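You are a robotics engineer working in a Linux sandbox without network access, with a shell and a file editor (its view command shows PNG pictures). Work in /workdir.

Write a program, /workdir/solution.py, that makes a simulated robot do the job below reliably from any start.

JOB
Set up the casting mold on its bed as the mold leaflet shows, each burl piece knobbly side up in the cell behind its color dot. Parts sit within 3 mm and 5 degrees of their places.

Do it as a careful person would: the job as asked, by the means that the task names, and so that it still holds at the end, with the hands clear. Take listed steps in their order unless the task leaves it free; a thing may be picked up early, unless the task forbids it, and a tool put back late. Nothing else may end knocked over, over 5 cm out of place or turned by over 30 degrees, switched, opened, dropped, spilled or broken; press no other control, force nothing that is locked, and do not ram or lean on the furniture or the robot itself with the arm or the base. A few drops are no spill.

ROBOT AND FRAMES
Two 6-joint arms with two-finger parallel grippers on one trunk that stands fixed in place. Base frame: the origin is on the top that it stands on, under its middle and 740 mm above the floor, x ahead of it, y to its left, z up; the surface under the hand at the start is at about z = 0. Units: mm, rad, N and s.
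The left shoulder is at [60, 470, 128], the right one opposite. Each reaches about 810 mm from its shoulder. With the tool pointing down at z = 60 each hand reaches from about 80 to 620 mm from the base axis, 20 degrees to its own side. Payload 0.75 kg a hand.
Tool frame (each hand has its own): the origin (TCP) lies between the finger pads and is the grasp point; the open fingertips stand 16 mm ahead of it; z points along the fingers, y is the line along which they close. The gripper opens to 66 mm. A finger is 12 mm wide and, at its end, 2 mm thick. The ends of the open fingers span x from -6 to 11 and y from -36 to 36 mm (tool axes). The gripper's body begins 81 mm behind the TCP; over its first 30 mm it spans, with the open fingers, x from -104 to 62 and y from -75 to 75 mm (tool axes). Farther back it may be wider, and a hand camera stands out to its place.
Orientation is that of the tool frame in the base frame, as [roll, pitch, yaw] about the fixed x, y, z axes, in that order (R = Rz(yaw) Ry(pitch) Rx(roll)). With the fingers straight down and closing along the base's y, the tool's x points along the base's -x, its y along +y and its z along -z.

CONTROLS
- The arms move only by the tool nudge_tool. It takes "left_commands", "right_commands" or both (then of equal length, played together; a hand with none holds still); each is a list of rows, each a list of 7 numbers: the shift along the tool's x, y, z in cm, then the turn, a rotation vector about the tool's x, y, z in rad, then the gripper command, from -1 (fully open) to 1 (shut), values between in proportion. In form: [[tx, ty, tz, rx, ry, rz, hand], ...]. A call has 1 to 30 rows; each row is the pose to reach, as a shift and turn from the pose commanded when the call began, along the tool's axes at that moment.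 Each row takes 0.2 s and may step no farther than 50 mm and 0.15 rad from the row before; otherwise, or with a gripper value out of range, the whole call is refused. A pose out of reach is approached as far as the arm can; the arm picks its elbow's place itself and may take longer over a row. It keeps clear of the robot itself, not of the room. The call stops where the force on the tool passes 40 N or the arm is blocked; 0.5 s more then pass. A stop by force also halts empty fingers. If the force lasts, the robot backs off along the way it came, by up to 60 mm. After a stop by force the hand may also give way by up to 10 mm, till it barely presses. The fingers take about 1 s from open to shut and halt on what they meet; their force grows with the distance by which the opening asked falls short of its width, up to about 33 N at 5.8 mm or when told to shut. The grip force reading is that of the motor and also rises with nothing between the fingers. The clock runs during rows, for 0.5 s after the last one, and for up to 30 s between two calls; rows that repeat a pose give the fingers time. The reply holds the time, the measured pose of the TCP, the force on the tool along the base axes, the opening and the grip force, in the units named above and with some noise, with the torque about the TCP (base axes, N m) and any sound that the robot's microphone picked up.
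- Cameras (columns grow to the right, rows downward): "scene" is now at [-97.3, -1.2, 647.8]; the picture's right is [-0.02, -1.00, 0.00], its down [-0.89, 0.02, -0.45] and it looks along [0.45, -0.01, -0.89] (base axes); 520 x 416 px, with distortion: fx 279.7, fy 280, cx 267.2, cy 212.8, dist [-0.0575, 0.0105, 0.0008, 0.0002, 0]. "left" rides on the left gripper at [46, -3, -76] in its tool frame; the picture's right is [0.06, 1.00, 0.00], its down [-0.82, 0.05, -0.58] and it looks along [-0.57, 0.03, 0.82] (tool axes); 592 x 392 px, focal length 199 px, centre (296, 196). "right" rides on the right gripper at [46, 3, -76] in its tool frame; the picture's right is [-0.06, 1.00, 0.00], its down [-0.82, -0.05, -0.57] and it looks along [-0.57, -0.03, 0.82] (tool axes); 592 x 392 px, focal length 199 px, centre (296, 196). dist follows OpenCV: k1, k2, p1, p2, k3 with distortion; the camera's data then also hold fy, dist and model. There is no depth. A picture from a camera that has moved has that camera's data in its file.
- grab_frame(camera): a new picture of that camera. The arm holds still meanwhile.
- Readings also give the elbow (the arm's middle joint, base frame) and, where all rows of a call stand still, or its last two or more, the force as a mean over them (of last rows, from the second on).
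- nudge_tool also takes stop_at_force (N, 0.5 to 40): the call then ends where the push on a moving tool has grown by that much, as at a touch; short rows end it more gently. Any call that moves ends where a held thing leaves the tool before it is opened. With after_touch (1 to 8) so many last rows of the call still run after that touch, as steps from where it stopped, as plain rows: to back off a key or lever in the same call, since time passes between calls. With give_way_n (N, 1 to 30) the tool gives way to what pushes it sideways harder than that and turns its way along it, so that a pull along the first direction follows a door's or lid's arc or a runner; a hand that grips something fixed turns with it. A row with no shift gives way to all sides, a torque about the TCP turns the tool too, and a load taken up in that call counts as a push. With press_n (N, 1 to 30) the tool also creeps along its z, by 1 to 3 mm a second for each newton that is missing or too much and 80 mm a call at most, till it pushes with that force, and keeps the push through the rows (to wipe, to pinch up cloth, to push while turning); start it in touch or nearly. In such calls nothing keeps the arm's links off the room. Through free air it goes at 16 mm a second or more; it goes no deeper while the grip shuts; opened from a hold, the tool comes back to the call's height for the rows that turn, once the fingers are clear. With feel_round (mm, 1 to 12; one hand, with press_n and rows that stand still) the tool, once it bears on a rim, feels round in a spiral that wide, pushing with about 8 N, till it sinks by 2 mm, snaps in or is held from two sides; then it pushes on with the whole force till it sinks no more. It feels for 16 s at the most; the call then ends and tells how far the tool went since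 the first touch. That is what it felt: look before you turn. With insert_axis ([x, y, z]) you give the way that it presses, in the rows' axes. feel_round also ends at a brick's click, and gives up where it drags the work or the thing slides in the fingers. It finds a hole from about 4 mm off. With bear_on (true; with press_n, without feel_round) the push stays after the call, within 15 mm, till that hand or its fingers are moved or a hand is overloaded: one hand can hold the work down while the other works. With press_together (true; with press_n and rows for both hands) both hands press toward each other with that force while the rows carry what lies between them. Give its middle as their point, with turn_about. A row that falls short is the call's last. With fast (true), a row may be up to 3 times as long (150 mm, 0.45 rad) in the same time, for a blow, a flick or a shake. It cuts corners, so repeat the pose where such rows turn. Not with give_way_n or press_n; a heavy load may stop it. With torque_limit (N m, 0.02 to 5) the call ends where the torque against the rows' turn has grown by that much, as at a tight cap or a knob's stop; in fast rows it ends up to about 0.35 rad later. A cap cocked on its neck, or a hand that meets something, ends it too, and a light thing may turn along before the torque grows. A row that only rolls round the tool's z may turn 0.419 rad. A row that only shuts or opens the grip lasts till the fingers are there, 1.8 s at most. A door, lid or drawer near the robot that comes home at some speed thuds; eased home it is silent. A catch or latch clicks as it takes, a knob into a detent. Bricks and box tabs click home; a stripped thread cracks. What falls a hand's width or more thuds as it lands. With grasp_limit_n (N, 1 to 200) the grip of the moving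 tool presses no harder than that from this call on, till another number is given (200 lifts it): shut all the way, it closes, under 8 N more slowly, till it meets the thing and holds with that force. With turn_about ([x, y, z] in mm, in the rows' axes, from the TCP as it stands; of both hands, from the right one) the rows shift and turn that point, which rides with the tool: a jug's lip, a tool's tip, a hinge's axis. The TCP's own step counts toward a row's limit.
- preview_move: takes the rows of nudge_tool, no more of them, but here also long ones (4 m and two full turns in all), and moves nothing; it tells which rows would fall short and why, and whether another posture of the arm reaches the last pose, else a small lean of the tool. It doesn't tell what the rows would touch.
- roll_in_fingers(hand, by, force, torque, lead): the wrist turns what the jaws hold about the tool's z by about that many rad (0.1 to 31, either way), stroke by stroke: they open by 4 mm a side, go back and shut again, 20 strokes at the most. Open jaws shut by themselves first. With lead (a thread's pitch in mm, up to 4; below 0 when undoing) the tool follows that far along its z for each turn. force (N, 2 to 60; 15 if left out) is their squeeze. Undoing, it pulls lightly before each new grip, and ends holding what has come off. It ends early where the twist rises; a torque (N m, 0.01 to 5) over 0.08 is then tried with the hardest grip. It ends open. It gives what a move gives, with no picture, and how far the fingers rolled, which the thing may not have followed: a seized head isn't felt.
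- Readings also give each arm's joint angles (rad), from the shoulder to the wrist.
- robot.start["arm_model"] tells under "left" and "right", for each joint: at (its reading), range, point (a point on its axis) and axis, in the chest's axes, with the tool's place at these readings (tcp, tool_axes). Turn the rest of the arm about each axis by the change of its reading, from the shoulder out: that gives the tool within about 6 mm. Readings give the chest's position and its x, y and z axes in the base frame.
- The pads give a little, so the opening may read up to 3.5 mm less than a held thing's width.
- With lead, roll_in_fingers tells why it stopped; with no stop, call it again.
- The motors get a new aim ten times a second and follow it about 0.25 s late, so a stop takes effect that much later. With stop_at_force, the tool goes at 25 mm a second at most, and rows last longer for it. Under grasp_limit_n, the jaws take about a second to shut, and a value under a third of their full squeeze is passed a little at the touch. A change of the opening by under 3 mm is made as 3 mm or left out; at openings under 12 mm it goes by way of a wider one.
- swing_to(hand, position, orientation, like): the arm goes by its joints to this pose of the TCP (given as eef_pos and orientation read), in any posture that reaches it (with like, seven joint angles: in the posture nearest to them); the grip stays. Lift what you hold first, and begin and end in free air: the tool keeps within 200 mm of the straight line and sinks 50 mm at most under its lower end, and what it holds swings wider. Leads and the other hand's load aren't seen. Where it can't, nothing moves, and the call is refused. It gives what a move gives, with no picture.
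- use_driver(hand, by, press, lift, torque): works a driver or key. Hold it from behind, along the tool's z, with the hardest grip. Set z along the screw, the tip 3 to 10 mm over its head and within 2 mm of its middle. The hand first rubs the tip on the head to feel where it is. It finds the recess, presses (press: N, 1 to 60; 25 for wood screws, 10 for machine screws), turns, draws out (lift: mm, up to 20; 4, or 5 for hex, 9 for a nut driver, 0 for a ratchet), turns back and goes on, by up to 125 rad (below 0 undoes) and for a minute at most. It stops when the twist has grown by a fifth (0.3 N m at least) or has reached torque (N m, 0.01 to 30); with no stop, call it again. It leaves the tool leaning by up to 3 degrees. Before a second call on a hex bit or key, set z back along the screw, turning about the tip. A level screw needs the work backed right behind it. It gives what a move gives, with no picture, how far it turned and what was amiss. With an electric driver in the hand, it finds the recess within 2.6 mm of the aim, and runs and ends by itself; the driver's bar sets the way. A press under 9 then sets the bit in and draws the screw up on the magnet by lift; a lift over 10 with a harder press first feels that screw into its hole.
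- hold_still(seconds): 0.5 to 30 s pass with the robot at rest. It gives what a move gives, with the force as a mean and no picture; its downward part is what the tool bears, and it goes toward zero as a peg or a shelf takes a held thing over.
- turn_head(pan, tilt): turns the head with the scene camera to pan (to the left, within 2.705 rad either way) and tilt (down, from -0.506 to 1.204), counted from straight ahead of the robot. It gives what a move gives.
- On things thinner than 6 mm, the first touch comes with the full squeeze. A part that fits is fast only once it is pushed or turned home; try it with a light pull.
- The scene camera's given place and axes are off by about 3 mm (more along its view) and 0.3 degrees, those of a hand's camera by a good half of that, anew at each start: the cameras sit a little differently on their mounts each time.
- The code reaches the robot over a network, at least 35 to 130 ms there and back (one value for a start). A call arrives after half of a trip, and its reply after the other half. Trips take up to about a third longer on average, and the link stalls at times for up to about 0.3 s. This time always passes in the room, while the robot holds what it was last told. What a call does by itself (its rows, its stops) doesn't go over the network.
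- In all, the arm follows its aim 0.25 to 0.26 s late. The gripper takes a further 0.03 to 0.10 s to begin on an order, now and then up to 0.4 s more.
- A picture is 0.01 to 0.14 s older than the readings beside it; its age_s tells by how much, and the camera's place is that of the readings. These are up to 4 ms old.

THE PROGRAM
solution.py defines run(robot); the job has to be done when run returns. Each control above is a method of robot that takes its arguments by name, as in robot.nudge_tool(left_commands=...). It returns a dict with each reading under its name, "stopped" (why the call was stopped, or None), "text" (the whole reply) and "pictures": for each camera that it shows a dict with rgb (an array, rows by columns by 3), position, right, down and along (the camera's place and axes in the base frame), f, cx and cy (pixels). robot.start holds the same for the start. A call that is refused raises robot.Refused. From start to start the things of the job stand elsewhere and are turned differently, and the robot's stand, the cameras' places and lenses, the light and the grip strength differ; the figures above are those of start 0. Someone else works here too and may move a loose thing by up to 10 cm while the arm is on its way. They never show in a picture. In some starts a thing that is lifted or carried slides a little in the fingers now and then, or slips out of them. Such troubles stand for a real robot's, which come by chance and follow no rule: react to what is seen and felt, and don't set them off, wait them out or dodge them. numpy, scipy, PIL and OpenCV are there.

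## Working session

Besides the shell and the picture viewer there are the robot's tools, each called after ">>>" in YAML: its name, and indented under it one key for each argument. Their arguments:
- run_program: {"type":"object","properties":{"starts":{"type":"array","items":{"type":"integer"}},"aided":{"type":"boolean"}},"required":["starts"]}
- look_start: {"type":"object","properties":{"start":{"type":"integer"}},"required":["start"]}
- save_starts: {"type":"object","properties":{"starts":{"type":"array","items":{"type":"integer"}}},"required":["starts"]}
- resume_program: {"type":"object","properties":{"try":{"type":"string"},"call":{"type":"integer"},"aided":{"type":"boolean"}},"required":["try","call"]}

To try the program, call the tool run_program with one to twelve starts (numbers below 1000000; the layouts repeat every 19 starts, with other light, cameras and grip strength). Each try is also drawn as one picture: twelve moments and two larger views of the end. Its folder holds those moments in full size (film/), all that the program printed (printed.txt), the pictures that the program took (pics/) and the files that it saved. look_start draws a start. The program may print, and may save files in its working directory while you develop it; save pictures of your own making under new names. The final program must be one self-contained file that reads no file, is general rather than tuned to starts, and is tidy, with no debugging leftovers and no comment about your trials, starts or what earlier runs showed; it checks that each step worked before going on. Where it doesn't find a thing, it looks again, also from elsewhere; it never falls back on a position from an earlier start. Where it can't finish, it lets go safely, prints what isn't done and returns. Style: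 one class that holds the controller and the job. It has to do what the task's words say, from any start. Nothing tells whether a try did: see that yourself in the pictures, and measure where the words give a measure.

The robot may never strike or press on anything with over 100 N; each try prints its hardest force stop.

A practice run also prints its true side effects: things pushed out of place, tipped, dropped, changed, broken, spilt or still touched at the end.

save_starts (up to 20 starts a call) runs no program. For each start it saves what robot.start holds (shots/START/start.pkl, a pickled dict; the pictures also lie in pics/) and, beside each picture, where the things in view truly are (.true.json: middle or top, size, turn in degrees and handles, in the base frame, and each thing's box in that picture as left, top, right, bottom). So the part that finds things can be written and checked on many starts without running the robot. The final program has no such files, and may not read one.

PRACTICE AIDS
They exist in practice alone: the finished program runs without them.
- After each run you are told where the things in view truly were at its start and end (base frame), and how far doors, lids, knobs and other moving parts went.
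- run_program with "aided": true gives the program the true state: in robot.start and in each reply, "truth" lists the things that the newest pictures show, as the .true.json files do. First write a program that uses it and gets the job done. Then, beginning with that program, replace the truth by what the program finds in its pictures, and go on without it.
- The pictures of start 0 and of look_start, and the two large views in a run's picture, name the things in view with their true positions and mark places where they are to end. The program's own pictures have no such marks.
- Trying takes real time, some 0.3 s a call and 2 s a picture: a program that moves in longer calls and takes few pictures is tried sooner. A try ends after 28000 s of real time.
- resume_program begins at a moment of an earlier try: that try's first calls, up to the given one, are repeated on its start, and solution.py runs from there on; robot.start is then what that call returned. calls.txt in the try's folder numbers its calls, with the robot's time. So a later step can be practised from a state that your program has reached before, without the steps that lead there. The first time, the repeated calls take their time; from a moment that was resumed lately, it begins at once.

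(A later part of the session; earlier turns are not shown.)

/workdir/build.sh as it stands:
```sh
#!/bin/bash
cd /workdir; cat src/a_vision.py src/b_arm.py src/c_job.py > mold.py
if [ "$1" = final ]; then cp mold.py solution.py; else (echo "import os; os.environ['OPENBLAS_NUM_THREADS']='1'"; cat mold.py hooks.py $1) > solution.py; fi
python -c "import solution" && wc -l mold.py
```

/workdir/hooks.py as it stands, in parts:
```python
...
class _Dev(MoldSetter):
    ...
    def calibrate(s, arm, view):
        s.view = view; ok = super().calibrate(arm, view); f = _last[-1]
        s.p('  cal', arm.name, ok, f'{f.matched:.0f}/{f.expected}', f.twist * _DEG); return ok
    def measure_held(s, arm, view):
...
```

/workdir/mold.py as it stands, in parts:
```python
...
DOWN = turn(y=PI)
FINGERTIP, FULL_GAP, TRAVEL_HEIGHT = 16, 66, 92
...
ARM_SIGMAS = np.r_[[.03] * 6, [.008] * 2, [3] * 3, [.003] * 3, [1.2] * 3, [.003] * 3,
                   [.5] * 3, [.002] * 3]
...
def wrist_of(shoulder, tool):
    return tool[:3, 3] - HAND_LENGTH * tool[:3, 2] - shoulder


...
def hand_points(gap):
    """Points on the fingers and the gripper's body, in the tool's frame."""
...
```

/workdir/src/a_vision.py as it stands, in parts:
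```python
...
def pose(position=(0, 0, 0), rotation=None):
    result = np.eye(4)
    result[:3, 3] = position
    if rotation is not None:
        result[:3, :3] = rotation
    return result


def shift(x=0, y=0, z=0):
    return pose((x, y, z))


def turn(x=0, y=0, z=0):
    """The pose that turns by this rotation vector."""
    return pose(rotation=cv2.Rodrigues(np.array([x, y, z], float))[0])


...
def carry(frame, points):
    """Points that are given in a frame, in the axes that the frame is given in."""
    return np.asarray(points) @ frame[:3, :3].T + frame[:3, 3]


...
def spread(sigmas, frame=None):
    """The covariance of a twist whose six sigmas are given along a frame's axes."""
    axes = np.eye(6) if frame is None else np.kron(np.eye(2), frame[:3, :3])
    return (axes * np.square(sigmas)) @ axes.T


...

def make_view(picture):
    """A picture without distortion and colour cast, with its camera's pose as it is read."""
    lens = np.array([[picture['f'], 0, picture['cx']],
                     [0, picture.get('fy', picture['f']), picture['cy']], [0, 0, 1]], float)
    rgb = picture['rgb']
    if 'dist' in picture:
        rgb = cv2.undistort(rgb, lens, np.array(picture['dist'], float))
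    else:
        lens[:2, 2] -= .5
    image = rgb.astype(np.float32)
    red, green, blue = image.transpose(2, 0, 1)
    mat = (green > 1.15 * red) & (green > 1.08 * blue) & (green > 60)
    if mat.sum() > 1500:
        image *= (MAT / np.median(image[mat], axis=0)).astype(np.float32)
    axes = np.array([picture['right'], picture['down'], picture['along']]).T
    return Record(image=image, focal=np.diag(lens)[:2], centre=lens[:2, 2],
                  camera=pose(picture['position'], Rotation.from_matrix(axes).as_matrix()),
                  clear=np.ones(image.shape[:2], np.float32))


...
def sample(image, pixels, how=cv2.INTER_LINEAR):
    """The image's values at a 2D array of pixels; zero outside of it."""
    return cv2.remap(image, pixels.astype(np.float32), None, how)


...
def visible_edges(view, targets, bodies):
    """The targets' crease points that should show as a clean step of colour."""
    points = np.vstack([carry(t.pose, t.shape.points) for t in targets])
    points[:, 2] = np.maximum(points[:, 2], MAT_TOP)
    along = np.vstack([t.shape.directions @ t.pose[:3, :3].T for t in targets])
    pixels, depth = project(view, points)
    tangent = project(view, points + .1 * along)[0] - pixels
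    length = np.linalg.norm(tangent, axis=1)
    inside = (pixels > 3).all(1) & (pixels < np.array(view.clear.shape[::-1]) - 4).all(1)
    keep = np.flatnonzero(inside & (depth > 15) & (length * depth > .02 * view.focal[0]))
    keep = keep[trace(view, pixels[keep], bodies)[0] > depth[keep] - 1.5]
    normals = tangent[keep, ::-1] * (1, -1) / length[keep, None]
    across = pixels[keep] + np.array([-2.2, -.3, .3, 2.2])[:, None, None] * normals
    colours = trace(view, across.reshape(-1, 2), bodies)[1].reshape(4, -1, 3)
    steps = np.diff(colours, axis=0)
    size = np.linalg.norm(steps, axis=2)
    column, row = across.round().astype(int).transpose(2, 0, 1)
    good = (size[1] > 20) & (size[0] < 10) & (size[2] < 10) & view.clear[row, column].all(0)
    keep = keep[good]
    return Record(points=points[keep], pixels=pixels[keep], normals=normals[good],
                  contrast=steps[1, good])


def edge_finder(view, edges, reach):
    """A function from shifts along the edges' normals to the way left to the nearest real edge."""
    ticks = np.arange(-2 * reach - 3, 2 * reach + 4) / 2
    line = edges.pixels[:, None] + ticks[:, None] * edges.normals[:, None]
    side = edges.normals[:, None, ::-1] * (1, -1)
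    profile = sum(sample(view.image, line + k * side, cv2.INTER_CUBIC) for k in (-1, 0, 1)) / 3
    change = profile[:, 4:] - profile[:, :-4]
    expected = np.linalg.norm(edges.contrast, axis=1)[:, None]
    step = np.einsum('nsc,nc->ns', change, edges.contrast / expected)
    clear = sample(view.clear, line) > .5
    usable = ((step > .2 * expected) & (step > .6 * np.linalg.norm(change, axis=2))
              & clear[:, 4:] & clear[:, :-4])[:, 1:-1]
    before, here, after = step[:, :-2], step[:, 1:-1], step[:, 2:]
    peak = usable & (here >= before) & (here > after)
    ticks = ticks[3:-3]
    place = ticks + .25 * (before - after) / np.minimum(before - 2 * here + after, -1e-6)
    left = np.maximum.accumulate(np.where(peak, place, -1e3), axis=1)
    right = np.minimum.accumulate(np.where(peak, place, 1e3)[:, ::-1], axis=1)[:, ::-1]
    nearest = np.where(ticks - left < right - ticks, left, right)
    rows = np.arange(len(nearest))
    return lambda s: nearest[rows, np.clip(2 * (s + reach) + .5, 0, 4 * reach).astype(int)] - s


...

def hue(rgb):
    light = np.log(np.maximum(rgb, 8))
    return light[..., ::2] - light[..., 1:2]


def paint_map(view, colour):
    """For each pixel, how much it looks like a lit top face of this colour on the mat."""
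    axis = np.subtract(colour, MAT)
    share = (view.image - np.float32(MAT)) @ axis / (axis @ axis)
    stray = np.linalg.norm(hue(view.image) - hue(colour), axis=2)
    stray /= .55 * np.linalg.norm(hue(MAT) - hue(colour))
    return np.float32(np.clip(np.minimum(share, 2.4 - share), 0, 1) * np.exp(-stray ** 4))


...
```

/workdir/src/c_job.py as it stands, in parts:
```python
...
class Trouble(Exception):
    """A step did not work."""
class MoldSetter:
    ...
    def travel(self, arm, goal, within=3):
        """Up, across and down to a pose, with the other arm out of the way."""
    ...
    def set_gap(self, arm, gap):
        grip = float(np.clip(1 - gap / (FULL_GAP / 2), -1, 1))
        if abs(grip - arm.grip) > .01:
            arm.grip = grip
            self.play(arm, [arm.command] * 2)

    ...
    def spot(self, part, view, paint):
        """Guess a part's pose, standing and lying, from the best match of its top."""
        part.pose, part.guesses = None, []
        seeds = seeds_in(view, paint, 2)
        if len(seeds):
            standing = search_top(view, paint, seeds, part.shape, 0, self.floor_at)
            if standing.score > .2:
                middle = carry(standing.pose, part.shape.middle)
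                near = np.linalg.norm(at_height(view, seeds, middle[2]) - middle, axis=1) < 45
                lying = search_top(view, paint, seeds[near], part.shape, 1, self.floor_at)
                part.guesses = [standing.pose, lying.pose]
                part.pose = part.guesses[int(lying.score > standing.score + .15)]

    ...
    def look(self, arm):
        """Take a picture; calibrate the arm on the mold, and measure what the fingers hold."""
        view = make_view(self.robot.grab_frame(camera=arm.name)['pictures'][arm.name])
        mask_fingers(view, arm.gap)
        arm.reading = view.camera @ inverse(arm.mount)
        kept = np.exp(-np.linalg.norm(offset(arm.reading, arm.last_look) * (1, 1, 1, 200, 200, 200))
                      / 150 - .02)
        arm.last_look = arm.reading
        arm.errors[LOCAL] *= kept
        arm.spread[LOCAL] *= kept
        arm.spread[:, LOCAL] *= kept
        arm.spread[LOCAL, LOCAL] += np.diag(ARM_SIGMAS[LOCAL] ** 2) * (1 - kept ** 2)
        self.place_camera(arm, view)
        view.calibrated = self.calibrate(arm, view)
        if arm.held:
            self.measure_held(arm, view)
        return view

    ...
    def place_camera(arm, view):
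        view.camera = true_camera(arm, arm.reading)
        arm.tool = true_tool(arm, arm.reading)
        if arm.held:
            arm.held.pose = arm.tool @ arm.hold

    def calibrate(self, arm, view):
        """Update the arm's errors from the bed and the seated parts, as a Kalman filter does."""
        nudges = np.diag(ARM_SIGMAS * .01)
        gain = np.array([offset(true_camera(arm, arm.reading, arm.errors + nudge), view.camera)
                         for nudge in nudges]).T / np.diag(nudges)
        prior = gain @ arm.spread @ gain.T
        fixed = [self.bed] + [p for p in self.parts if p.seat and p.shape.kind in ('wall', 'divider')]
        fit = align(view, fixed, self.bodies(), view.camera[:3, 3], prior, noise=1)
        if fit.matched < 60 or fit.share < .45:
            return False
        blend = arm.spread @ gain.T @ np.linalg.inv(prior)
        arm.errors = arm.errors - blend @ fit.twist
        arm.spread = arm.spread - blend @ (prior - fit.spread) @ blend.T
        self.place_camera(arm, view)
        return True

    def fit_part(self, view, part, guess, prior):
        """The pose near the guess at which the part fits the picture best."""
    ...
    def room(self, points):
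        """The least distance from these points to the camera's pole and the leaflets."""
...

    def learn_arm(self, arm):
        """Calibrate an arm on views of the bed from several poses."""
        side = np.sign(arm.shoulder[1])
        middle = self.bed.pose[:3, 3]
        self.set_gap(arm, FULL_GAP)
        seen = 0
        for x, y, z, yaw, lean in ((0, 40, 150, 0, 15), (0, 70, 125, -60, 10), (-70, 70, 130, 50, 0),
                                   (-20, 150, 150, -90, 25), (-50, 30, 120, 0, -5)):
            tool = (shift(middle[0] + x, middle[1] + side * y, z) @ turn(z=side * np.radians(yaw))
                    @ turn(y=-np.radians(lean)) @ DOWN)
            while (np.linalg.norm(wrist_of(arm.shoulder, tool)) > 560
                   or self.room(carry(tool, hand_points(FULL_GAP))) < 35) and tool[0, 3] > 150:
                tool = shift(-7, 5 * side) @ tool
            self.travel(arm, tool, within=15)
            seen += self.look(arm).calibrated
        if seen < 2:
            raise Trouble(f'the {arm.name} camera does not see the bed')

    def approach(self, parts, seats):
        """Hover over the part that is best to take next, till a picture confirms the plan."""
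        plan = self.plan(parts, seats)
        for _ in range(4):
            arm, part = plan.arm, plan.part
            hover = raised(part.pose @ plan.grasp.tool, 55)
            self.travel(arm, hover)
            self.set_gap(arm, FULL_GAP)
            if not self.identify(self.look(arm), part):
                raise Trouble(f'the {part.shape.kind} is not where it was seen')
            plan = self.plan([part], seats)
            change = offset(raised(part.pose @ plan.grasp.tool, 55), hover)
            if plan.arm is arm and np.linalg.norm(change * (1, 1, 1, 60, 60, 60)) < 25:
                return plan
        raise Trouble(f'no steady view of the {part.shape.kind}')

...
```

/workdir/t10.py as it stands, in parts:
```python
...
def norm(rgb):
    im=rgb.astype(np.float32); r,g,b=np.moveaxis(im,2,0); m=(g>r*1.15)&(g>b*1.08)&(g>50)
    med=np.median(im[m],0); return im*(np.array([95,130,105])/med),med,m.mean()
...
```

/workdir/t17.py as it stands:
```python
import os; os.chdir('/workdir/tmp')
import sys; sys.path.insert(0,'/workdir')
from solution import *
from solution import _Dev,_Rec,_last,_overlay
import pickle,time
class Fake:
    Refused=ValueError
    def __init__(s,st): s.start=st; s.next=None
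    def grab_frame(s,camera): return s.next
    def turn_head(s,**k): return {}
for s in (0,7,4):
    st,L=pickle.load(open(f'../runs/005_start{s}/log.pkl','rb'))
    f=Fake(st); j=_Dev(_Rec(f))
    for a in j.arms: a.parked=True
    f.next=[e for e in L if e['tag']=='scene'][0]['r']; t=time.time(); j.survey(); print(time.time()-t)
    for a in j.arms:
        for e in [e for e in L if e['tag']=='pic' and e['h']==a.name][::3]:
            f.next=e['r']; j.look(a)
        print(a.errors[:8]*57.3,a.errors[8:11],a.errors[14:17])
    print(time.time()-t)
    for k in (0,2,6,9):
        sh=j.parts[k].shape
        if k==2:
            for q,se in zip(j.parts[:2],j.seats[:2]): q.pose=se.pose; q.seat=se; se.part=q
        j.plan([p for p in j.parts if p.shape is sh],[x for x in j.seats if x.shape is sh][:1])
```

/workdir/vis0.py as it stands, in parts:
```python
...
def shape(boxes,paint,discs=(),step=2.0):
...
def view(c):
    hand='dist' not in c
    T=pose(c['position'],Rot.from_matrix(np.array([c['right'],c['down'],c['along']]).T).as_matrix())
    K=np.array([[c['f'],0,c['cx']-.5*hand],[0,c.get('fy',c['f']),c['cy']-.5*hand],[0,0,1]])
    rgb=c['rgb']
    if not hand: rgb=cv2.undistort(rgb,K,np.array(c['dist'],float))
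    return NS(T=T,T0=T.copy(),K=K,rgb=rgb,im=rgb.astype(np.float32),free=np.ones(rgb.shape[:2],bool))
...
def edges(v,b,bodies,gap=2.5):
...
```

View /workdir/tmp/a.png

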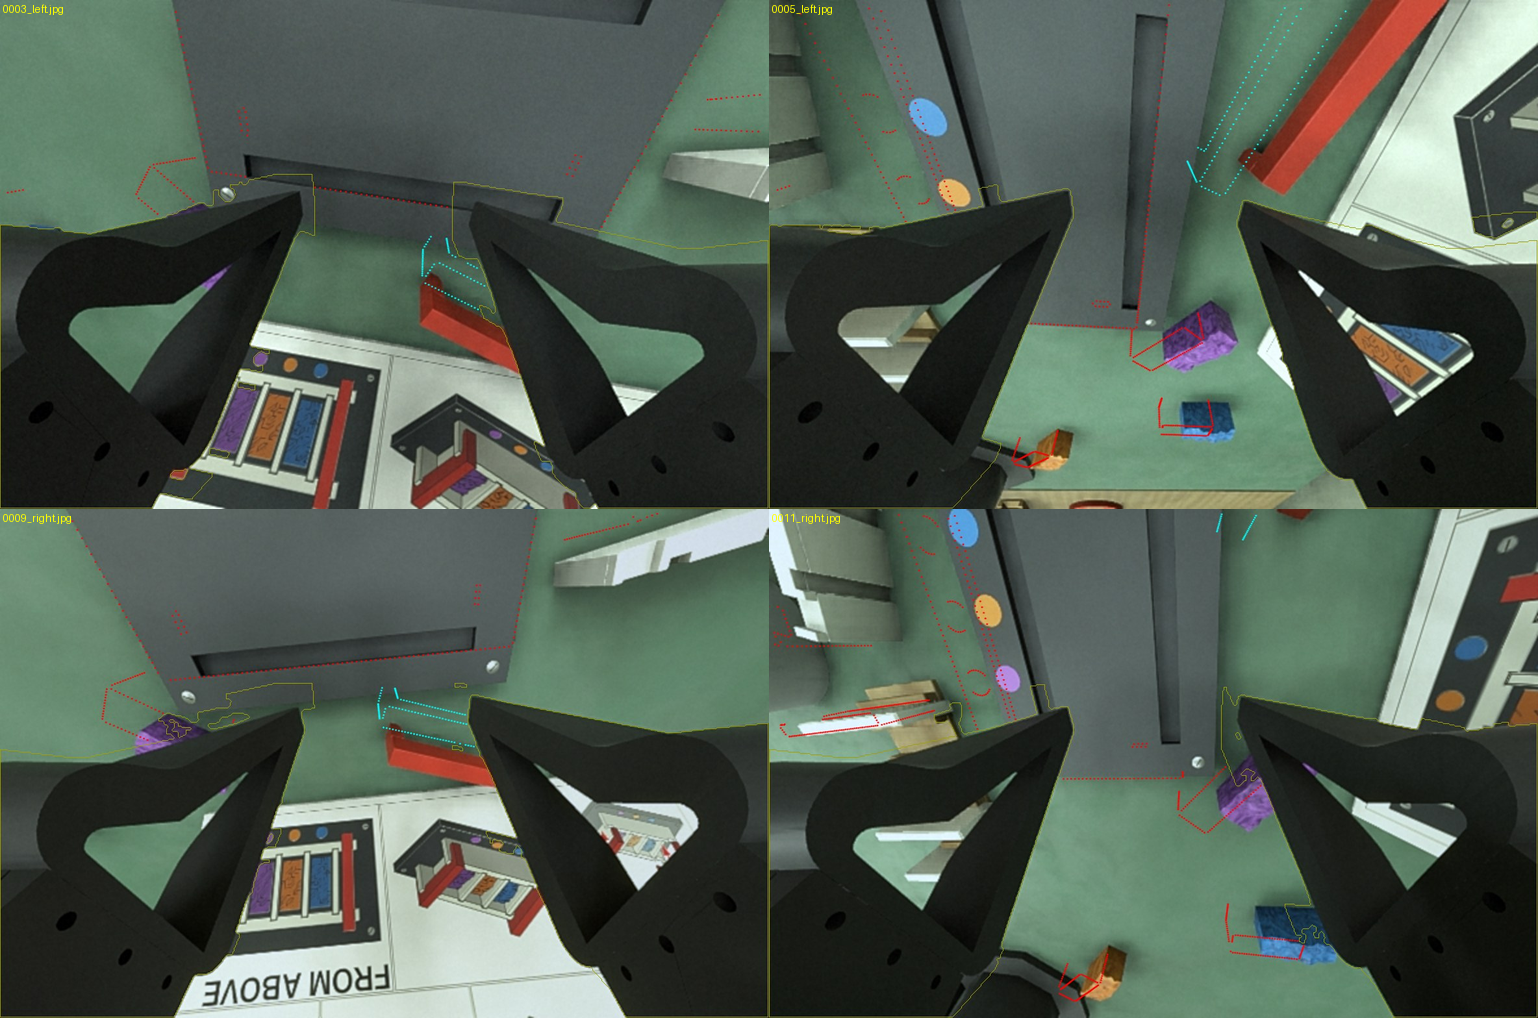

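```bash
cd /workdir; python - <<'E'
s=open('src/a_vision.py').read()
s=s.replace('''                  contrast=steps[1, good])''','''                  contrast=steps[1, good],
                  tint=np.linalg.norm(hue(colours[2, good]) - hue(colours[1, good]), axis=1))''')
s=s.replace('''    clear = sample(view.clear, line) > .5
    usable = ((step > .2 * expected) & (step > .6 * np.linalg.norm(change, axis=2))
              & clear[:, 4:] & clear[:, :-4])[:, 1:-1]
    before, here, after = step[:, :-2], step[:, 1:-1], step[:, 2:]
    peak = usable & (here >= before) & (here > after)
''','''    before, here, after = step[:, :-2], step[:, 1:-1], step[:, 2:]
    clear, hues = sample(view.clear, line) > .5, hue(profile)
    tint = np.linalg.norm(hues[:, 6:] - hues[:, :-6], axis=2)
    peak = ((here >= before) & (here > after) & (here > .2 * expected)
            & (here > .6 * np.linalg.norm(change[:, 1:-1], axis=2))
            & (tint >= .22 * edges.tint[:, None]) & clear[:, 5:-1] & clear[:, 1:-5])
''')
a=s.index('def hue(rgb)'); b=s.index('def paint_map'); h=s[a:b]; s=s[:a]+s[b:]
s=s.replace('def make_view(',h+'def make_view(')
open('src/a_vision.py','w').write(s)
s=open('src/c_job.py').read()
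s=s.replace('''                part.guesses = [standing.pose, lying.pose]
''','''                prior = spread((5, 5, .1, 1e-3, 1e-3, 4 / part.shape.size[0]))
                part.guesses = [self.fit_part(view, part, guess.pose, prior).pose
                                for guess in (standing, lying)]
''')
a=s.index('    def learn_arm'); b=s.index('    def approach')
s=s[:a]+'''    def viewpoint(self, arm, x, y, z, yaw, lean):
        """A pose over the bed, on the arm's side of it, drawn back till the arm has room."""
        side = np.sign(arm.shoulder[1])
        tool = (pose(self.bed.pose[:3, 3] + (x, side * y, z)) @ turn(z=side * np.radians(yaw))
                @ turn(y=-np.radians(lean)) @ DOWN)
        for _ in range(40):
            if self.room(carry(tool, hand_points(FULL_GAP))) < 35 and tool[0, 3] > 150:
                tool = shift(x=-6) @ tool
            elif np.linalg.norm(wrist_of(arm.shoulder, tool)) > 555:
                tool = shift(y=6 * side) @ tool
        return tool

    def learn_arm(self, arm):
        """Calibrate an arm on views of the bed from several poses."""
        views = [(-30, 120, 200, 0, 0), (0, 110, 130, -70, 15), (-50, 40, 130, 0, 0),
                 (-30, 70, 150, 50, 0), (-60, 20, 170, 0, 15)]
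        self.set_gap(arm, FULL_GAP)
        for first in range(3):
            arm.errors, arm.spread = np.zeros(len(ARM_SIGMAS)), np.diag(ARM_SIGMAS ** 2)
            shares = []
            for spot in np.roll(views, first, axis=0):
                self.travel(arm, self.viewpoint(arm, *spot), within=15)
                shares.append(self.look(arm).agreement)
            if sorted(shares)[1] > .55:
                return
        raise Trouble(f'the {arm.name} camera does not see the bed')

'''+s[b:]
s=s.replace("view.calibrated = self.calibrate","view.agreement = self.calibrate")
s=s.replace('''        if fit.matched < 60 or fit.share < .45:
            return False
''','''        if fit.matched < 50 or fit.share < .5:
            return 0
''').replace('''        self.place_camera(arm, view)
        return True
''','''        self.place_camera(arm, view)
        return fit.share
''')
open('src/c_job.py','w').write(s)
E
sed -i "s/s.p('  cal', arm.name, ok, /s.p('  cal', arm.name, bool(ok), /" hooks.py; ./build.sh; python t17.py | grep -v plan | cut -c1-420 | tail -34
```

```text
1114 mold.py
[2 0s] survey [313.61 -49.8 ] [('wall', ([199, -41, 23], 1)), ('wall', ([163, 199, 23], 1)), ('divider', ([265, -302, 20], 1)), ('divider', ([225, -380, 20], 1)), ('divider', ([286, -263, 20], 1)), ('divider', ([245, -341, 20], 1)), ('burl', ([438, -263, 16], 1)), ('burl', ([461, -330, 15], 1)), ('burl', ([431, -208, 16], 1)), ('yoke', ([429, 129, 20], 1)), ('yoke', ([450, 258, 20], 1))]
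2.3492629528045654
[3 0s]   cal left True 247/308 [ 0.57  4.52  6.09 -1.32  3.26  2.1 ]
[4 0s]   cal left True 340/388 [ 0.19 -1.    1.03 -0.11 -0.04 -0.02]
[5 0s]   cal left True 264/310 [ 0.55  0.52  0.48 -0.03 -0.08  0.02]
[6 0s]   cal left True 141/170 [ 0.26 -0.17  0.56  0.04  0.02  0.  ]
[7 0s]   cal left True 176/200 [-0.35  0.02 -0.29 -0.1  -0.05 -0.02]
[8 0s]   cal left True 215/368 [ 0.2   0.13  0.67  0.01  0.04 -0.02]
[-1.06  0.31 -0.13  3.34 -0.45  0.35 -0.1   0.02] [ 1.3  -3.08 -1.35] [-0.63  0.22  0.59]
[9 0s]   cal right True 214/298 [-1.7   2.31 -6.07 -1.48 -1.97 -0.03]
[10 0s]   cal right True 186/201 [-0.58 -0.29 -0.39 -0.   -0.15 -0.17]
[11 0s]   cal right True 258/309 [-2.71 -0.22  0.08  0.06 -0.02 -0.  ]
[12 0s]   cal right True 142/202 [ 0.74  0.09 -0.07 -0.07  0.07  0.02]
[13 0s]   cal right True 173/202 [-0.24  0.68 -0.03  0.01 -0.05 -0.03]
[14 0s]   cal right True 67/68 [ 0.13  0.2  -0.02  0.01 -0.04 -0.01]
[-0.65 -0.13 -0.43  2.28  0.5  -0.6  -0.12 -0.04] [ 1.79 -2.22 -0.77] [ 0.94 -1.08 -1.04]
3.5066959857940674
[2 0s] survey [253.51  -5.28] [('wall', ([133, 67, 23], 1)), ('wall', ([252, 211, 23], 1)), ('divider', ([100, -105, 20], 1)), ('divider', ([102, -150, 20], 1)), ('divider', ([104, -194, 20], 1)), ('divider', ([97, -61, 20], 1)), ('burl', ([393, -271, 16], 1)), ('burl', ([202, -373, 16], 1)), ('burl', ([352, -119, 16], 1)), ('yoke', ([479, 357, 20], 1)), ('yoke', ([377, 74, 20], 1))]
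3.1744837760925293
[3 0s]   cal left True 68/98 [ 4.4   4.56 -2.18  1.2  -1.95 -2.43]
[4 0s]   cal left True 192/273 [0.54 0.16 0.13 0.02 0.01 0.06]
[5 0s]   cal left True 133/224 [ 1.24 -0.3   0.01  0.03 -0.11 -0.08]
[6 0s]   cal left True 79/146 [-0.31  0.28 -0.09  0.03  0.03 -0.05]
[7 0s]   cal left True 187/240 [-0.25 -0.13  0.1  -0.12 -0.04 -0.04]
[8 0s]   cal left True 100/163 [ 0.19 -0.11  0.1   0.07 -0.07  0.04]
[ 0.19 -0.12  0.3  -2.36 -0.41 -1.63 -0.02  0.03] [-2.11 -0.31  0.02] [-0.76 -0.   -0.06]
[9 0s]   cal right True 73/120 [ 4.1   4.45 -3.1   0.03 -1.55  1.19]
[10 0s]   cal right False 62/126 [-0.46  1.98 -1.25 -0.55  0.06  0.17]
[11 0s]   cal right True 166/242 [ 0.41  2.62 -1.88 -0.64  0.08  0.17]
[12 0s]   cal right True 119/139 [ 0.84 -0.14  0.27  0.01  0.15  0.1 ]
[13 0s]   cal right True 178/239 [ 0.69 -1.05 -0.21 -0.01 -0.01  0.04]
[14 0s]   cal right True 74/87 [-0.39  0.32  0.13  0.03  0.   -0.04]
[-0.27 -0.79  0.48  1.58  0.27  0.89  0.24  0.09] [-3.22 -5.22  0.16] [-0.27  0.69  0.17]
4.2698073387146
```

>>> run_program:
  starts: [1,4]

```text
start 1: the program ran to its end; ended at 304 s after 230 calls; force stops 0; side effects: none; picture: runs/010_start1/film.png
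truly, at the start (base frame, mm): slotted side wall middle [228.0, 264.0, 23.0], turned -44.0 degrees; red clamp yoke middle [539.0, 343.0, 20.0], turned 159.0 degrees; slotted side wall middle [360.0, 315.0, 23.0], turned 93.0 degrees; red clamp yoke middle [384.0, 149.0, 20.0], turned -156.0 degrees; white mold divider middle [117.0, -165.0, 25.0], turned -58.0 degrees; white mold divider middle [140.0, -203.0, 25.0], turned -58.0 degrees; white mold divider middle [164.0, -240.0, 25.0], turned -58.0 degrees; white mold divider middle [187.0, -277.0, 25.0], turned -58.0 degrees; blue burl piece middle [295.0, -294.0, 17.0], turned 34.0 degrees; orange burl piece middle [378.0, -269.0, 17.0], turned 174.0 degrees; purple burl piece middle [344.0, -177.0, 17.0], turned -148.0 degrees; divider holder middle [152.0, -221.0, 8.0], turned -58.0 degrees; mold leaflet middle [583.0, -40.0, 133.0], turned -87.0 degrees; white oil strainer middle [303.0, 490.0, 21.0], turned -90.0 degrees
truly, at the end (base frame, mm): slotted side wall middle [351.0, 1.0, 31.0], turned 90.0 degrees; red clamp yoke middle [539.0, 343.0, 20.0], turned 159.0 degrees; slotted side wall middle [269.0, 0.0, 31.0], turned -90.0 degrees; red clamp yoke middle [384.0, 149.0, 20.0], turned -156.0 degrees; white mold divider middle [117.0, -165.0, 25.0], turned -58.0 degrees; white mold divider middle [309.0, -57.0, 34.0], turned 90.0 degrees; white mold divider middle [164.0, -240.0, 25.0], turned -58.0 degrees; white mold divider middle [187.0, -277.0, 25.0], turned -58.0 degrees; blue burl piece middle [295.0, -294.0, 17.0], turned 34.0 degrees; orange burl piece middle [378.0, -269.0, 17.0], turned 174.0 degrees; purple burl piece middle [344.0, -177.0, 17.0], turned -148.0 degrees; white oil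 strainer middle [303.0, 490.0, 21.0], turned -90.0 degrees; small steel washer middle [245.0, 555.0, 21.0], turned -90.0 degrees; red exhaust valve middle [303.0, 535.0, 17.0], turned -90.0 degrees; short green vane middle [303.0, 580.0, 20.0], turned 0.0 degrees; small steel washer middle [245.0, 615.0, 21.0], turned -90.0 degrees
rue ['105/108'] [-3.88 -1.9   4.65 -0.12  0.2  -0.06] z 3.7 up [ 0.24 -0.07 57.3 ]
[196 234s] plan divider [ 122. -164.] right divider 4 cost 7 lean 0 w 8.0 0.1s
[200 243s]   cal right True 620/779 [-0.48  0.14 -0.45 -0.03 -0.05 -0.07]
[200 243s]   ident divider True ['105/112'] [ 0.23 -0.3   0.35  0.28 -0.38 -0.01] z 4.0 up [-0.14 -0.35 57.3 ]
[200 243s] plan divider [ 122. -164.] right divider 4 cost 7 lean 0 w 8.0 0.1s
[204 251s]   cal right False 0/0 [0. 0. 0. 0. 0. 0.]
[204 251s]   ident divider True ['108/112'] [-0.42  0.29  0.28 -0.34  0.51 -0.05] z 4.3 up [ 0.37 -0.01 57.3 ]
[204 251s] plan divider [ 122. -164.] right divider 4 cost 7 lean 0 w 8.0 0.1s
Trouble: no steady view of the divider
[209 262s] survey [314.03   2.61] [('divider', ([120, -165, 20], 1)), ('divider', ([193, -279, 20], 1)), ('divider', ([169, -242, 20], 1)), ('divider', None), ('burl', ([300, -294, 16], 1)), ('burl', ([383, -268, 16], 1)), ('burl', ([349, -175, 16], 1)), ('yoke', ([388, 153, 20], 1)), ('yoke', ([543, 348, 20], 1))]
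[209 262s] plan divider [ 120. -165.] right divider 4 cost 8 lean 0 w 8.0 0.1s
[212 267s]   cal right True 629/811 [-0.21  0.07 -0.34 -0.01 -0.06 -0.08]
[212 267s]   ident divider True ['99/112', '96/127'] [ 2.71  0.99  3.9   0.04 -0.04 -2.31] z 3.9 up [-0.04 -0.04 57.3 ]
[212 267s] plan divider [ 122. -164.] right divider 4 cost 7 lean 0 w 8.0 0.1s
[217 276s]   cal right False 0/0 [0. 0. 0. 0. 0. 0.]
[217 276s]   ident divider True ['107/112'] [-0.64  0.27 -0.3  -0.23  0.33 -0.14] z 3.6 up [ 0.29  0.19 57.3 ]
[217 276s] plan divider [ 122. -164.] right divider 4 cost 7 lean 0 w 8.0 0.1s
[221 285s]   cal right True 616/791 [-0.17  0.09 -0.14  0.   -0.06 -0.04]
[221 285s]   ident divider True ['108/112'] [ 0.55 -0.27  0.37  0.28 -0.38  0.08] z 4.0 up [-0.09 -0.09 57.3 ]
[221 285s] plan divider [ 122. -164.] right divider 4 cost 7 lean 0 w 8.0 0.1s
[225 293s]   cal right False 0/0 [0. 0. 0. 0. 0. 0.]
[225 293s]   ident divider True ['106/112'] [-0.5   0.13 -0.34 -0.2   0.28 -0.04] z 3.6 up [ 0.2   0.11 57.3 ]
[225 293s] plan divider [ 122. -164.] right divider 4 cost 7 lean 0 w 8.0 0.1s
Trouble: no steady view of the divider
[230 304s] survey [314.03   2.61] [('divider', ([194, -279, 20], 1)), ('divider', ([121, -166, 20], 1)), ('divider', ([169, -242, 20], 1)), ('divider', None), ('burl', ([300, -294, 16], 1)), ('burl', ([383, -268, 16], 1)), ('burl', ([349, -175, 16], 1)), ('yoke', ([388, 153, 20], 1)), ('yoke', ([543, 348, 20], 1))]
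cpu 14.079886596

start 4: the program ran to its end; ended at 520 s after 575 calls; force stops 0; side effects: none; picture: runs/010_start4/film.png
truly, at the start (base frame, mm): slotted side wall middle [258.0, 218.0, 23.0], turned -79.0 degrees; red clamp yoke middle [487.0, 367.0, 20.0], turned -46.0 degrees; slotted side wall middle [139.0, 72.0, 23.0], turned -109.0 degrees; red clamp yoke middle [384.0, 81.0, 20.0], turned 159.0 degrees; white mold divider middle [102.0, -56.0, 25.0], turned -87.0 degrees; white mold divider middle [105.0, -100.0, 25.0], turned -87.0 degrees; white mold divider middle [107.0, -144.0, 25.0], turned -87.0 degrees; white mold divider middle [110.0, -188.0, 25.0], turned -87.0 degrees; blue burl piece middle [402.0, -266.0, 17.0], turned -88.0 degrees; orange burl piece middle [210.0, -369.0, 17.0], turned 146.0 degrees; purple burl piece middle [360.0, -114.0, 17.0], turned 143.0 degrees; mold leaflet middle [523.0, 65.0, 133.0], turned -90.0 degrees; divider holder middle [106.0, -122.0, 8.0], turned -87.0 degrees
truly, at the end (base frame, mm): slotted side wall middle [219.0, -1.0, 31.0], turned -90.0 degrees; red clamp yoke middle [487.0, 367.0, 20.0], turned -46.0 degrees; slotted side wall middle [283.0, 0.0, 20.0], turned 90.0 degrees; red clamp yoke middle [384.0, 81.0, 20.0], turned 159.0 degrees; white mold divider middle [102.0, -56.0, 25.0], turned -87.0 degrees; white mold divider middle [105.0, -100.0, 25.0], turned -87.0 degrees; white mold divider middle [107.0, -144.0, 25.0], turned -87.0 degrees; white mold divider middle [110.0, -188.0, 25.0], turned -87.0 degrees; blue burl piece middle [402.0, -266.0, 17.0], turned -88.0 degrees; orange burl piece middle [210.0, -369.0, 17.0], turned 146.0 degrees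; purple burl piece middle [360.0, -114.0, 17.0], turned 143.0 degrees; white oil strainer middle [253.0, 490.0, 21.0], turned -90.0 degrees; red exhaust valve middle [253.0, 535.0, 17.0], turned -90.0 degrees; small steel washer middle [195.0, 555.0, 21.0], turned -90.0 degrees; short green vane middle [253.0, 580.0, 20.0], turned 0.0 degrees; pump parts board middle [225.0, 595.0, 12.0], turned -90.0 degrees
teer (2,) [-1.6  -0.29  5.54 -0.13  0.31 -0.15] push 8.2
[544 492s]     steer (2,) [-1.35 -0.15  5.47 -0.25  0.42 -0.12] push 2.9
[545 493s]     steer (2,) [-1.22 -0.08  5.41 -0.24  0.53  0.  ] push 2.1
[546 494s]     steer (2,) [-0.61  0.02  5.41 -0.24  0.53  0.01] push 9.1
[547 494s]     steer () [ 1.99  0.98 -4.23  0.25 -0.4   0.28] push 1.2
[548 495s]     steer () [ 1.82  0.33 -4.02  0.12 -0.62 -0.18] push 0.0
[549 496s]     steer () [ 1.4   0.93 -2.49  0.36 -0.63  0.06] push -3.9
[550 497s]     steer () [-0.89 -0.16 -0.93  0.04 -0.11  0.12] push -2.6
[551 498s]     steer () [-0.69 -0.16 -1.42  0.04 -0.11  0.13] push -1.0
[552 498s]   cal left True 89/96 [ 0.08 -0.04  0.18  0.01  0.    0.01]
[552 498s]   held ['73/79', '74/80'] change [-0.06 -0.02  0.09 -0.   -0.08  0.01]
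[553 498s]     steer () [ 0.46  0.34 -0.28  0.13 -0.2   0.16] push -1.9
[554 499s]     steer () [ 0.68  0.65 -0.04  0.24 -0.24 -0.27] push -3.2
[555 500s]     steer () [-2.12 -1.15  2.42 -0.14  0.29 -0.32] push 1.2
[556 501s]     steer () [ 0.98  0.17 -1.99  0.01 -0.19  0.02] push -0.9
[557 502s]     steer () [ 1.08 -0.36 -1.9  -0.04 -0.19  0.02] push -3.7
[558 502s]     steer () [ 0.67 -0.74  0.38 -0.15 -0.19  0.14] push -2.4
[559 503s]     steer () [-0.47 -1.5   3.12 -0.26 -0.12  0.14] push -2.1
[560 504s]     steer () [ 0.59  0.86 -0.05  0.13 -0.25 -0.13] push -0.8
[561 505s]     steer () [-1.08  0.75  2.57  0.03  0.03  0.28] push -1.5
[562 506s]     steer () [-0.03  0.86 -1.69  0.02 -0.01 -0.15] push 1.1
[563 506s]     steer () [-0.07  1.02 -0.91  0.13 -0.14 -0.01] push -0.2
[564 507s]     steer () [-0.14  0.52 -0.58  0.13 -0.02 -0.01] push -1.4
[565 508s]     steer () [-0.04  0.22 -0.28  0.13 -0.02 -0.01] push -2.1
[566 509s]     steer (2,) [-0.48 -0.42  7.18  0.02  0.22 -0.09] push 3.4
[567 509s]     steer (2,) [-0.03 -0.25  5.32  0.02  0.16  0.03] push 9.5
[568 510s]     steer (2,) [-0.19 -0.31  5.34 -0.09  0.27  0.05] push 7.1
[569 511s]     steer (2,) [-0.19 -0.41  5.34 -0.09  0.27  0.05] push 8.3
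[570 512s]     steer (2,) [-0.19 -0.41  5.24 -0.09  0.27  0.05] push 13.2
Trouble: the far wall does not go in
[575 519s] survey [253.26  -5.24] [('wall', ([277, -6, 20], 0)), ('divider', ([97, -61, 20], 1)), ('divider', ([99, -105, 20], 1)), ('divider', ([104, -194, 20], 1)), ('divider', ([102, -149, 20], 1)), ('burl', ([392, -271, 16], 1)), ('burl', ([202, -372, 16], 1)), ('burl', ([352, -119, 16], 1)), ('yoke', ([480, 358, 20], 1)), ('yoke', ([377, 75, 20], 1))]
cpu 19.529841964
```

```bash
cd /workdir
sed -n 1,150p runs/010_start1/printed.txt | cut -c1-150 | sed 's/  */ /g'
```

```text
[4 6s] survey [314.03 2.61] [('wall', ([364, 319, 23], 1)), ('wall', ([230, 268, 23], 1)), ('divider', ([193, -280, 20], 1)), ('divider', ([145, -20
[7 13s] cal right True 262/363 [-5.1 -2.03 -2.47 -2.21 -1.85 2.08]
[10 17s] cal right True 231/295 [ 0.91 -0.92 -1.1 -0.25 -0.3 0.04]
[13 21s] cal right True 284/289 [ 0.75 0.14 -2.01 0.03 0.03 0.03]
[16 24s] cal right True 237/269 [-0.57 0.15 -0.17 0.06 -0.02 0.01]
[19 28s] cal right True 524/603 [-0.09 -0.13 -0.77 -0.01 -0.05 0.14]
[23 36s] cal left True 190/267 [-3.84 -3.14 -4.89 2.35 -3.71 -3.91]
[26 40s] cal left True 239/293 [-0.23 -2.25 0.47 0.07 -0.16 -0.09]
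[29 44s] cal left True 272/297 [ 1.54 -0.25 1.12 -0.11 0.16 0.02]
[32 47s] cal left True 200/272 [-0.51 0.2 0.1 -0.03 -0.02 0.01]
[35 51s] cal left True 504/597 [ 0.71 -0.45 -0.03 -0.03 0.07 -0.22]
[35 51s] plan wall [364. 319.] left near wall cost 8 lean 10 w 12.0 0.1s
[38 57s] cal left False 0/0 [0. 0. 0. 0. 0. 0.]
[38 57s] ident wall True ['173/179', '144/192', '139/187', '168/174', '62/257', '65/176', '78/188', '77/312'] [-2.11 -1.09 0.64 -0.29 -0.05 0.15] 
[38 57s] plan wall [361. 318.] left near wall cost 8 lean 10 w 12.0 0.1s
[40 58s] cal left False 0/0 [0. 0. 0. 0. 0. 0.]
[40 58s] ident wall True ['170/177'] [ 0.1 0.51 -0.12 0.19 0.07 -0.02] z 0.5 up [ 0.01 0.1 57.3 ]
[50 69s] cal left False 0/0 [0. 0. 0. 0. 0. 0.]
[50 69s] held ['102/134', '102/133'] change [ 0.79 0.49 0.88 0.05 -0.79 -0.07]
[53 76s] cal left True 173/184 [ 0.18 -0.08 -0.49 -0.01 0.05 0.02]
[53 76s] held ['59/130', '95/113'] change [ 1.28 -0.26 5.85 -0.05 1.13 0.05]
[54 78s] steer () [-1.07 0.55 -2.59 0.26 0.63 0.1 ] push -1.0
[55 78s] steer () [-0.39 0.44 -2.48 0.03 0.32 -0.26] push -2.5
[56 80s] steer () [-1.49 -1.16 -2.35 -0.31 0.53 0.12] push -4.3
[57 80s] steer () [ 0.46 0.55 -0.96 0.01 0.11 0.08] push -5.1
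[58 80s] cal left True 164/173 [ 0.06 0.02 0.1 -0. -0.04 0.01]
[58 80s] held ['109/118', '109/118'] change [ 0.16 -0.1 -0.43 -0.02 0.2 0.03]
[59 81s] steer () [ 1.57 1.38 3.21 0.15 -0.03 0.15] push -2.8
[60 82s] steer () [-0.34 0.85 0.11 0.29 -0.16 -0.16] push -1.4
[61 83s] steer () [-0.04 0.28 0.25 0.17 -0.27 -0.12] push -3.2
[62 84s] steer () [-0.35 -1.45 0.34 0.06 -0.08 -0.15] push -5.7
[63 84s] steer () [ 1.62 -0.16 3.06 0.14 -0.36 0.19] push -1.4
[64 85s] steer () [ 1.32 0.49 2.13 0.33 -0.39 -0.1 ] push 2.6
[65 86s] steer () [-0.82 -0.64 -0.48 0.06 -0.01 0.2 ] push 2.9
[66 87s] steer () [-0.3 0.02 -1.2 -0.27 0.05 0.18] push -1.8
[67 88s] steer () [-0.02 -0.2 -0.62 0.19 0.24 -0.33] push -1.6
[68 88s] steer () [ 0.27 -0.66 -0.59 0.07 0.14 -0.17] push -0.2
[69 89s] steer () [-0.01 -0.37 -0.68 -0.04 0.27 0.02] push 1.0
[70 90s] steer () [-0.12 -0.36 -0.89 -0.05 0.28 0.14] push 0.9
[71 91s] steer () [-0.3 1.21 -1.36 -0.33 -0.08 0.12] push 0.6
[72 92s] steer () [-0.53 0.74 -1.51 -0.16 -0.07 0.16] push -4.3
[73 92s] steer (2,) [ 0.38 0.63 5.38 0.35 -0.09 -0.08] push 1.5
[74 93s] steer (2,) [ 0.49 0.49 4.52 0.24 -0.2 -0.08] push 1.8
[75 94s] steer (2,) [-0.57 0.42 2.5 0.25 -0.13 0.06] push 2.0
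[76 95s] steer (2,) [-0.46 0.39 2.21 0.19 -0.13 0.05] push 3.1
[77 96s] steer (2,) [ 0.3 0.35 1.55 0.19 -0.36 0.02] push 2.3
[78 96s] steer (2,) [ 0.44 0.5 0.05 0.19 -0.42 0.04] push 3.1
[79 97s] steer (2,) [ 0.19 0.61 -0.66 0.2 -0.36 0.04] push 2.9
[80 98s] steer (2,) [ 0.19 0.61 -0.66 0.2 -0.36 0.04] push 7.6
[81 99s] steer (2,) [ 0.19 0.61 -0.76 0.2 -0.36 0.04] push 12.9
[86 104s] cal left True 241/271 [-0.04 -0.09 -0.09 -0. 0.04 0. ]
[86 104s] SEATED near wall True 210/234 [ 0.11 0.14 -0.3 0.01 0.01 -0.01]
[86 104s] plan wall [230. 268.] left far wall cost 15 lean 10 w 12.0 0.0s
[90 109s] cal left True 241/247 [-0.41 0.01 -0.27 -0.04 -0.05 -0.05]
[90 109s] ident wall True ['137/195', '161/183', '158/179', '136/186', '74/266', '77/184', '73/181', '69/262'] [ -0.67 -0.47 1.71 -0.22 0
[90 109s] plan wall [229. 267.] left far wall cost 12 lean -24 w 12.0 0.0s
[94 113s] cal left True 111/117 [-0.2 -0.06 -0.25 -0.02 0. -0.03]
[94 113s] ident wall True ['197/231'] [ 0.93 -0.58 -1.45 0.08 -0.33 0.04] z 0.3 up [-0.19 -0.6 57.3 ]
[94 113s] plan wall [230. 267.] left far wall cost 12 lean -24 w 12.0 0.0s
[96 114s] cal left True 66/66 [-0.04 0.01 0.03 0. -0.01 -0.01]
[96 114s] ident wall True ['194/227'] [ 0.14 -0.16 -0.12 -0.08 0.05 -0.03] z 0.1 up [-0.14 -0.52 57.3 ]
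[104 124s] cal left False 0/0 [0. 0. 0. 0. 0. 0.]
[104 124s] held ['84/132', '85/133'] change [ 0.29 0.26 0.29 0.02 -0.07 -0.02]
[109 132s] cal left True 130/165 [ 1.02 0.54 -0.3 0.01 0.04 0.03]
[109 132s] held ['74/111', '74/110'] change [ 0.32 0.24 0. -0.03 0.17 0.01]
[110 133s] steer () [-0.16 -0.44 7.77 -0.02 0.27 -0.16] push 1.4
[111 134s] steer () [-0.89 -1.71 1.55 -0.17 0.47 0.22] push 2.8
[112 135s] steer () [ 0.34 1.34 -2.89 -0.09 0.04 0.2 ] push 0.1
[113 136s] steer () [-0.22 0.53 -0.31 -0.38 -0.02 -0.35] push -1.2
[114 137s] steer () [-0.45 0.56 0.03 -0.09 0. 0.04] push -1.0
[115 137s] cal left True 119/151 [ 0.1 0.08 0.13 -0.02 0.01 0.03]
[115 137s] held ['84/109', '84/109'] change [ 0.27 0.11 -0.06 0.01 -0.01 -0.07]
[116 138s] steer () [-1.65 -1.97 3.4 -0.38 0.35 0.01] push 2.2
[117 139s] steer () [ 1.01 0.24 -1.09 0. 0.1 -0.14] push 2.5
[118 139s] steer () [ 1.7 0.64 -1.83 0.16 -0.09 0.02] push -1.5
[119 140s] steer () [ 0.37 0.48 -0.08 0.27 -0.08 -0.18] push -1.0
[120 141s] steer () [ 0.28 -1.58 0. -0.02 -0.1 0.48] push 0.1
[121 142s] steer () [-0.44 0.17 -0.48 0.02 -0.1 0.23] push 3.8
[122 143s] steer () [-0.45 0.08 -0.48 0.02 -0.1 0.17] push 2.5
[123 143s] steer () [ 1.42 0.5 -1.03 0.35 -0.37 -0.23] push 0.4
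[124 144s] steer () [-0.04 -0.08 -0.14 0.1 -0.19 -0.23] push -0.3
[125 145s] steer () [-2.06 -1.33 -0.25 -0.4 0.23 -0.08] push 2.3
[126 146s] steer () [-0.99 0.21 -1.57 0.12 0.09 -0.2 ] push -3.8
[127 147s] steer () [ 0.48 0.64 -1.54 0.07 0.01 0.18] push -1.9
[128 148s] steer () [ 0.76 0.07 -0.82 0.06 0.03 0.06] push -2.0
[129 148s] steer () [ 0.46 -0.21 -0.31 0.07 0.03 0.05] push -2.0
[130 149s] steer (2,) [-1.22 0.31 8.41 -0.02 0.2 0.09] push -0.8
[131 150s] steer (2,) [-0.99 0.73 6.74 -0.08 0.33 -0.14] push 2.6
[132 151s] steer (2,) [ 0.56 -1.6 6.52 -0.09 0.27 0.14] push 3.6
[133 151s] steer (2,) [ 0.5 -1.55 6.39 -0.2 0.22 0.08] push 8.7
[134 152s] steer (2,) [-0.76 -1.82 6.42 -0.37 0.6 0.43] push 11.4
[135 153s] steer () [ 2.91 0.81 -5.12 0.24 -0.5 -0.06] push -3.9
[136 154s] steer () [ 0.38 2.2 -2.23 0.25 -0.3 -0.48] push -3.6
[137 155s] steer () [-0.73 1.2 -1.05 0.18 -0.21 -0.05] push -5.0
[138 156s] steer () [-1.71 0.6 1.49 0.08 -0.07 -0.25] push -4.2
[139 156s] steer () [-0.93 -1.64 1.69 -0.01 0.04 0.14] push -0.5
[140 157s] steer () [ 1.44 -0.23 -2.09 0.16 -0.32 0.13] push -1.4
[141 158s] steer () [ 0.37 0.78 -1.09 0.17 -0.08 -0.2 ] push -3.7
[142 159s] steer () [ 0.78 0.36 -0.97 0.18 -0.22 0.25] push -4.7
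[143 159s] cal left True 114/142 [ 0.02 0. 0.08 -0.02 0.01 0. ]
[143 159s] held ['86/109', '87/110'] change [-0.18 0.01 0.14 -0.02 0.02 -0.04]
[144 160s] steer () [-1.31 -0.16 2.89 -0.15 0.11 -0.14] push 2.1
[145 161s] steer () [-0.6 -0.01 1.38 -0.16 0.11 -0.12] push 1.7
[146 162s] steer () [ 0.72 0.57 -0.74 -0.12 0.04 -0.11] push 2.9
[147 163s] steer () [ 0.24 0.21 -1.11 0.09 -0.03 -0.05] push -2.1
[148 163s] steer (2,) [-1.83 -1.36 7.02 -0.24 0.44 0.26] push 1.7
[149 164s] steer (2,) [-1.36 -1. 6.05 -0.15 0.44 0.11] push 7.2
[150 165s] steer (2,) [-1.41 -0.99 5.92 -0.51 0.62 0.13] push 9.6
[151 166s] steer (2,) [-1.21 0.62 5.14 -0.38 0.22 -0.08] push 0.1
[152 167s] steer (2,) [-0.85 0.98 3.7 -0.07 0.2 -0.1 ] push 3.3
[153 167s] steer (2,) [-0.92 0.76 2.74 -0.01 0.31 -0.11] push 4.6
[154 168s] steer (2,) [-1.09 0.73 1.48 0.04 0.42 -0.11] push 3.1
[155 169s] steer (2,) [-0.99 0.52 0.11 -0.13 0.32 -0.15] push 7.1
[156 170s] steer (2,) [-0.86 0.56 0. -0.08 0.25 -0.12] push 10.9
[161 175s] cal left True 154/198 [ 0.19 -0.07 -0.12 -0.04 -0.01 0. ]
[161 175s] SEATED far wall True 233/247 [ 0.4 0.53 -0.15 -0.68 0.06 -0.03]
[161 175s] plan divider [ 145. -204.] right divider 4 cost 8 lean 0 w 8.0 0.1s
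[167 187s] cal right True 523/633 [-0.75 0.21 -1.21 -0.1 -0.09 -0.07]
[167 187s] ident divider True ['99/112', '6/65'] [ 4.3 5.17 -1.98 -0.07 0.11 -0.52] z -2.0 up [ 0.12 0.06 57.3 ]
[167 187s] plan divider [ 150. -199.] right divider 4 cost 9 lean 0 w 8.0 0.1s
[172 196s] cal right False 0/0 [0. 0. 0. 0. 0. 0.]
[172 196s] ident divider True ['103/108'] [-5.78 -3.29 3.77 -0.11 0.15 0.16] z 1.8 up [ 0.27 0.17 57.3 ]
[172 196s] plan divider [ 144. -202.] right divider 4 cost 8 lean 0 w 8.0 0.1s
[175 198s] cal right False 0/0 [0. 0. 0. 0. 0. 0.]
[175 198s] ident divider True ['104/112'] [ 1.63 0.84 2.25 0.01 -0.04 -0.18] z 4.1 up [ 0.23 0.16 57.3 ]
[182 207s] cal right False 0/0 [0. 0. 0. 0. 0. 0.]
[182 207s] held ['43/83', '40/82'] change [ 0.85 1.57 -1.46 0.03 0. 1.73]
[185 214s] cal right True 405/483 [ 0.33 0. 0. 0.01 -0. -0.02]
[185 214s] held ['24/73', '25/71'] change [0. 0. 0. 0. 0. 0.]
Trouble: the divider is not seen in the fingers
[189 220s] survey [314.03 2.61] [('divider', ([193, -279, 20], 1)), ('divider', ([121, -167, 20], 1)), ('divider', ([169, -242, 20], 1)), ('divider'
[189 220s] plan divider [ 121. -167.] right divider 4 cost 8 lean 0 w 8.0 0.1s
[192 226s] cal right True 573/788 [-0.17 0.26 -0.36 -0.05 -0.07 -0.08]
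[192 226s] ident divider True ['141/149', '154/181'] [ 4.99 4.69 -0.99 0.18 0.02 0.19] z -1.0 up [ 0.03 -0.19 57.3 ]
[192 226s] plan divider [ 126. -162.] right divider 4 cost 8 lean 0 w 8.0 0.1s
[196 234s] cal right False 0/0 [0. 0. 0. 0. 0. 0.]
[196 234s] ident divider True ['105/108'] [-3.88 -1.9 4.65 -0.12 0.2 -0.06] z 3.7 up [ 0.24 -0.07 57.3 ]
[196 234s] plan divider [ 122. -164.] right divider 4 cost 7 lean 0 w 8.0 0.1s
[200 243s] cal right True 620/779 [-0.48 0.14 -0.45 -0.03 -0.05 -0.07]
[200 243s] ident divider True ['105/112'] [ 0.23 -0.3 0.35 0.28 -0.38 -0.01] z 4.0 up [-0.14 -0.35 57.3 ]
[200 243s] plan divider [ 122. -164.] right divider 4 cost 7 lean 0 w 8.0 0.1s
[204 251s] cal right False 0/0 [0. 0. 0. 0. 0. 0.]
[204 251s] ident divider True ['108/112'] [-0.42 0.29 0.28 -0.34 0.51 -0.05] z 4.3 up [ 0.37 -0.01 57.3 ]
[204 251s] plan divider [ 122. -164.] right divider 4 cost 7 lean 0 w 8.0 0.1s
Trouble: no steady view of the divider
[209 262s] survey [314.03 2.61] [('divider', ([120, -165, 20], 1)), ('divider', ([193, -279, 20], 1)), ('divider', ([169, -242, 20], 1)), ('divider'
[209 262s] plan divider [ 120. -165.] right divider 4 cost 8 lean 0 w 8.0 0.1s
[212 267s] cal right True 629/811 [-0.21 0.07 -0.34 -0.01 -0.06 -0.08]
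[212 267s] ident divider True ['99/112', '96/127'] [ 2.71 0.99 3.9 0.04 -0.04 -2.31] z 3.9 up [-0.04 -0.04 57.3 ]
[212 267s] plan divider [ 122. -164.] right divider 4 cost 7 lean 0 w 8.0 0.1s
```

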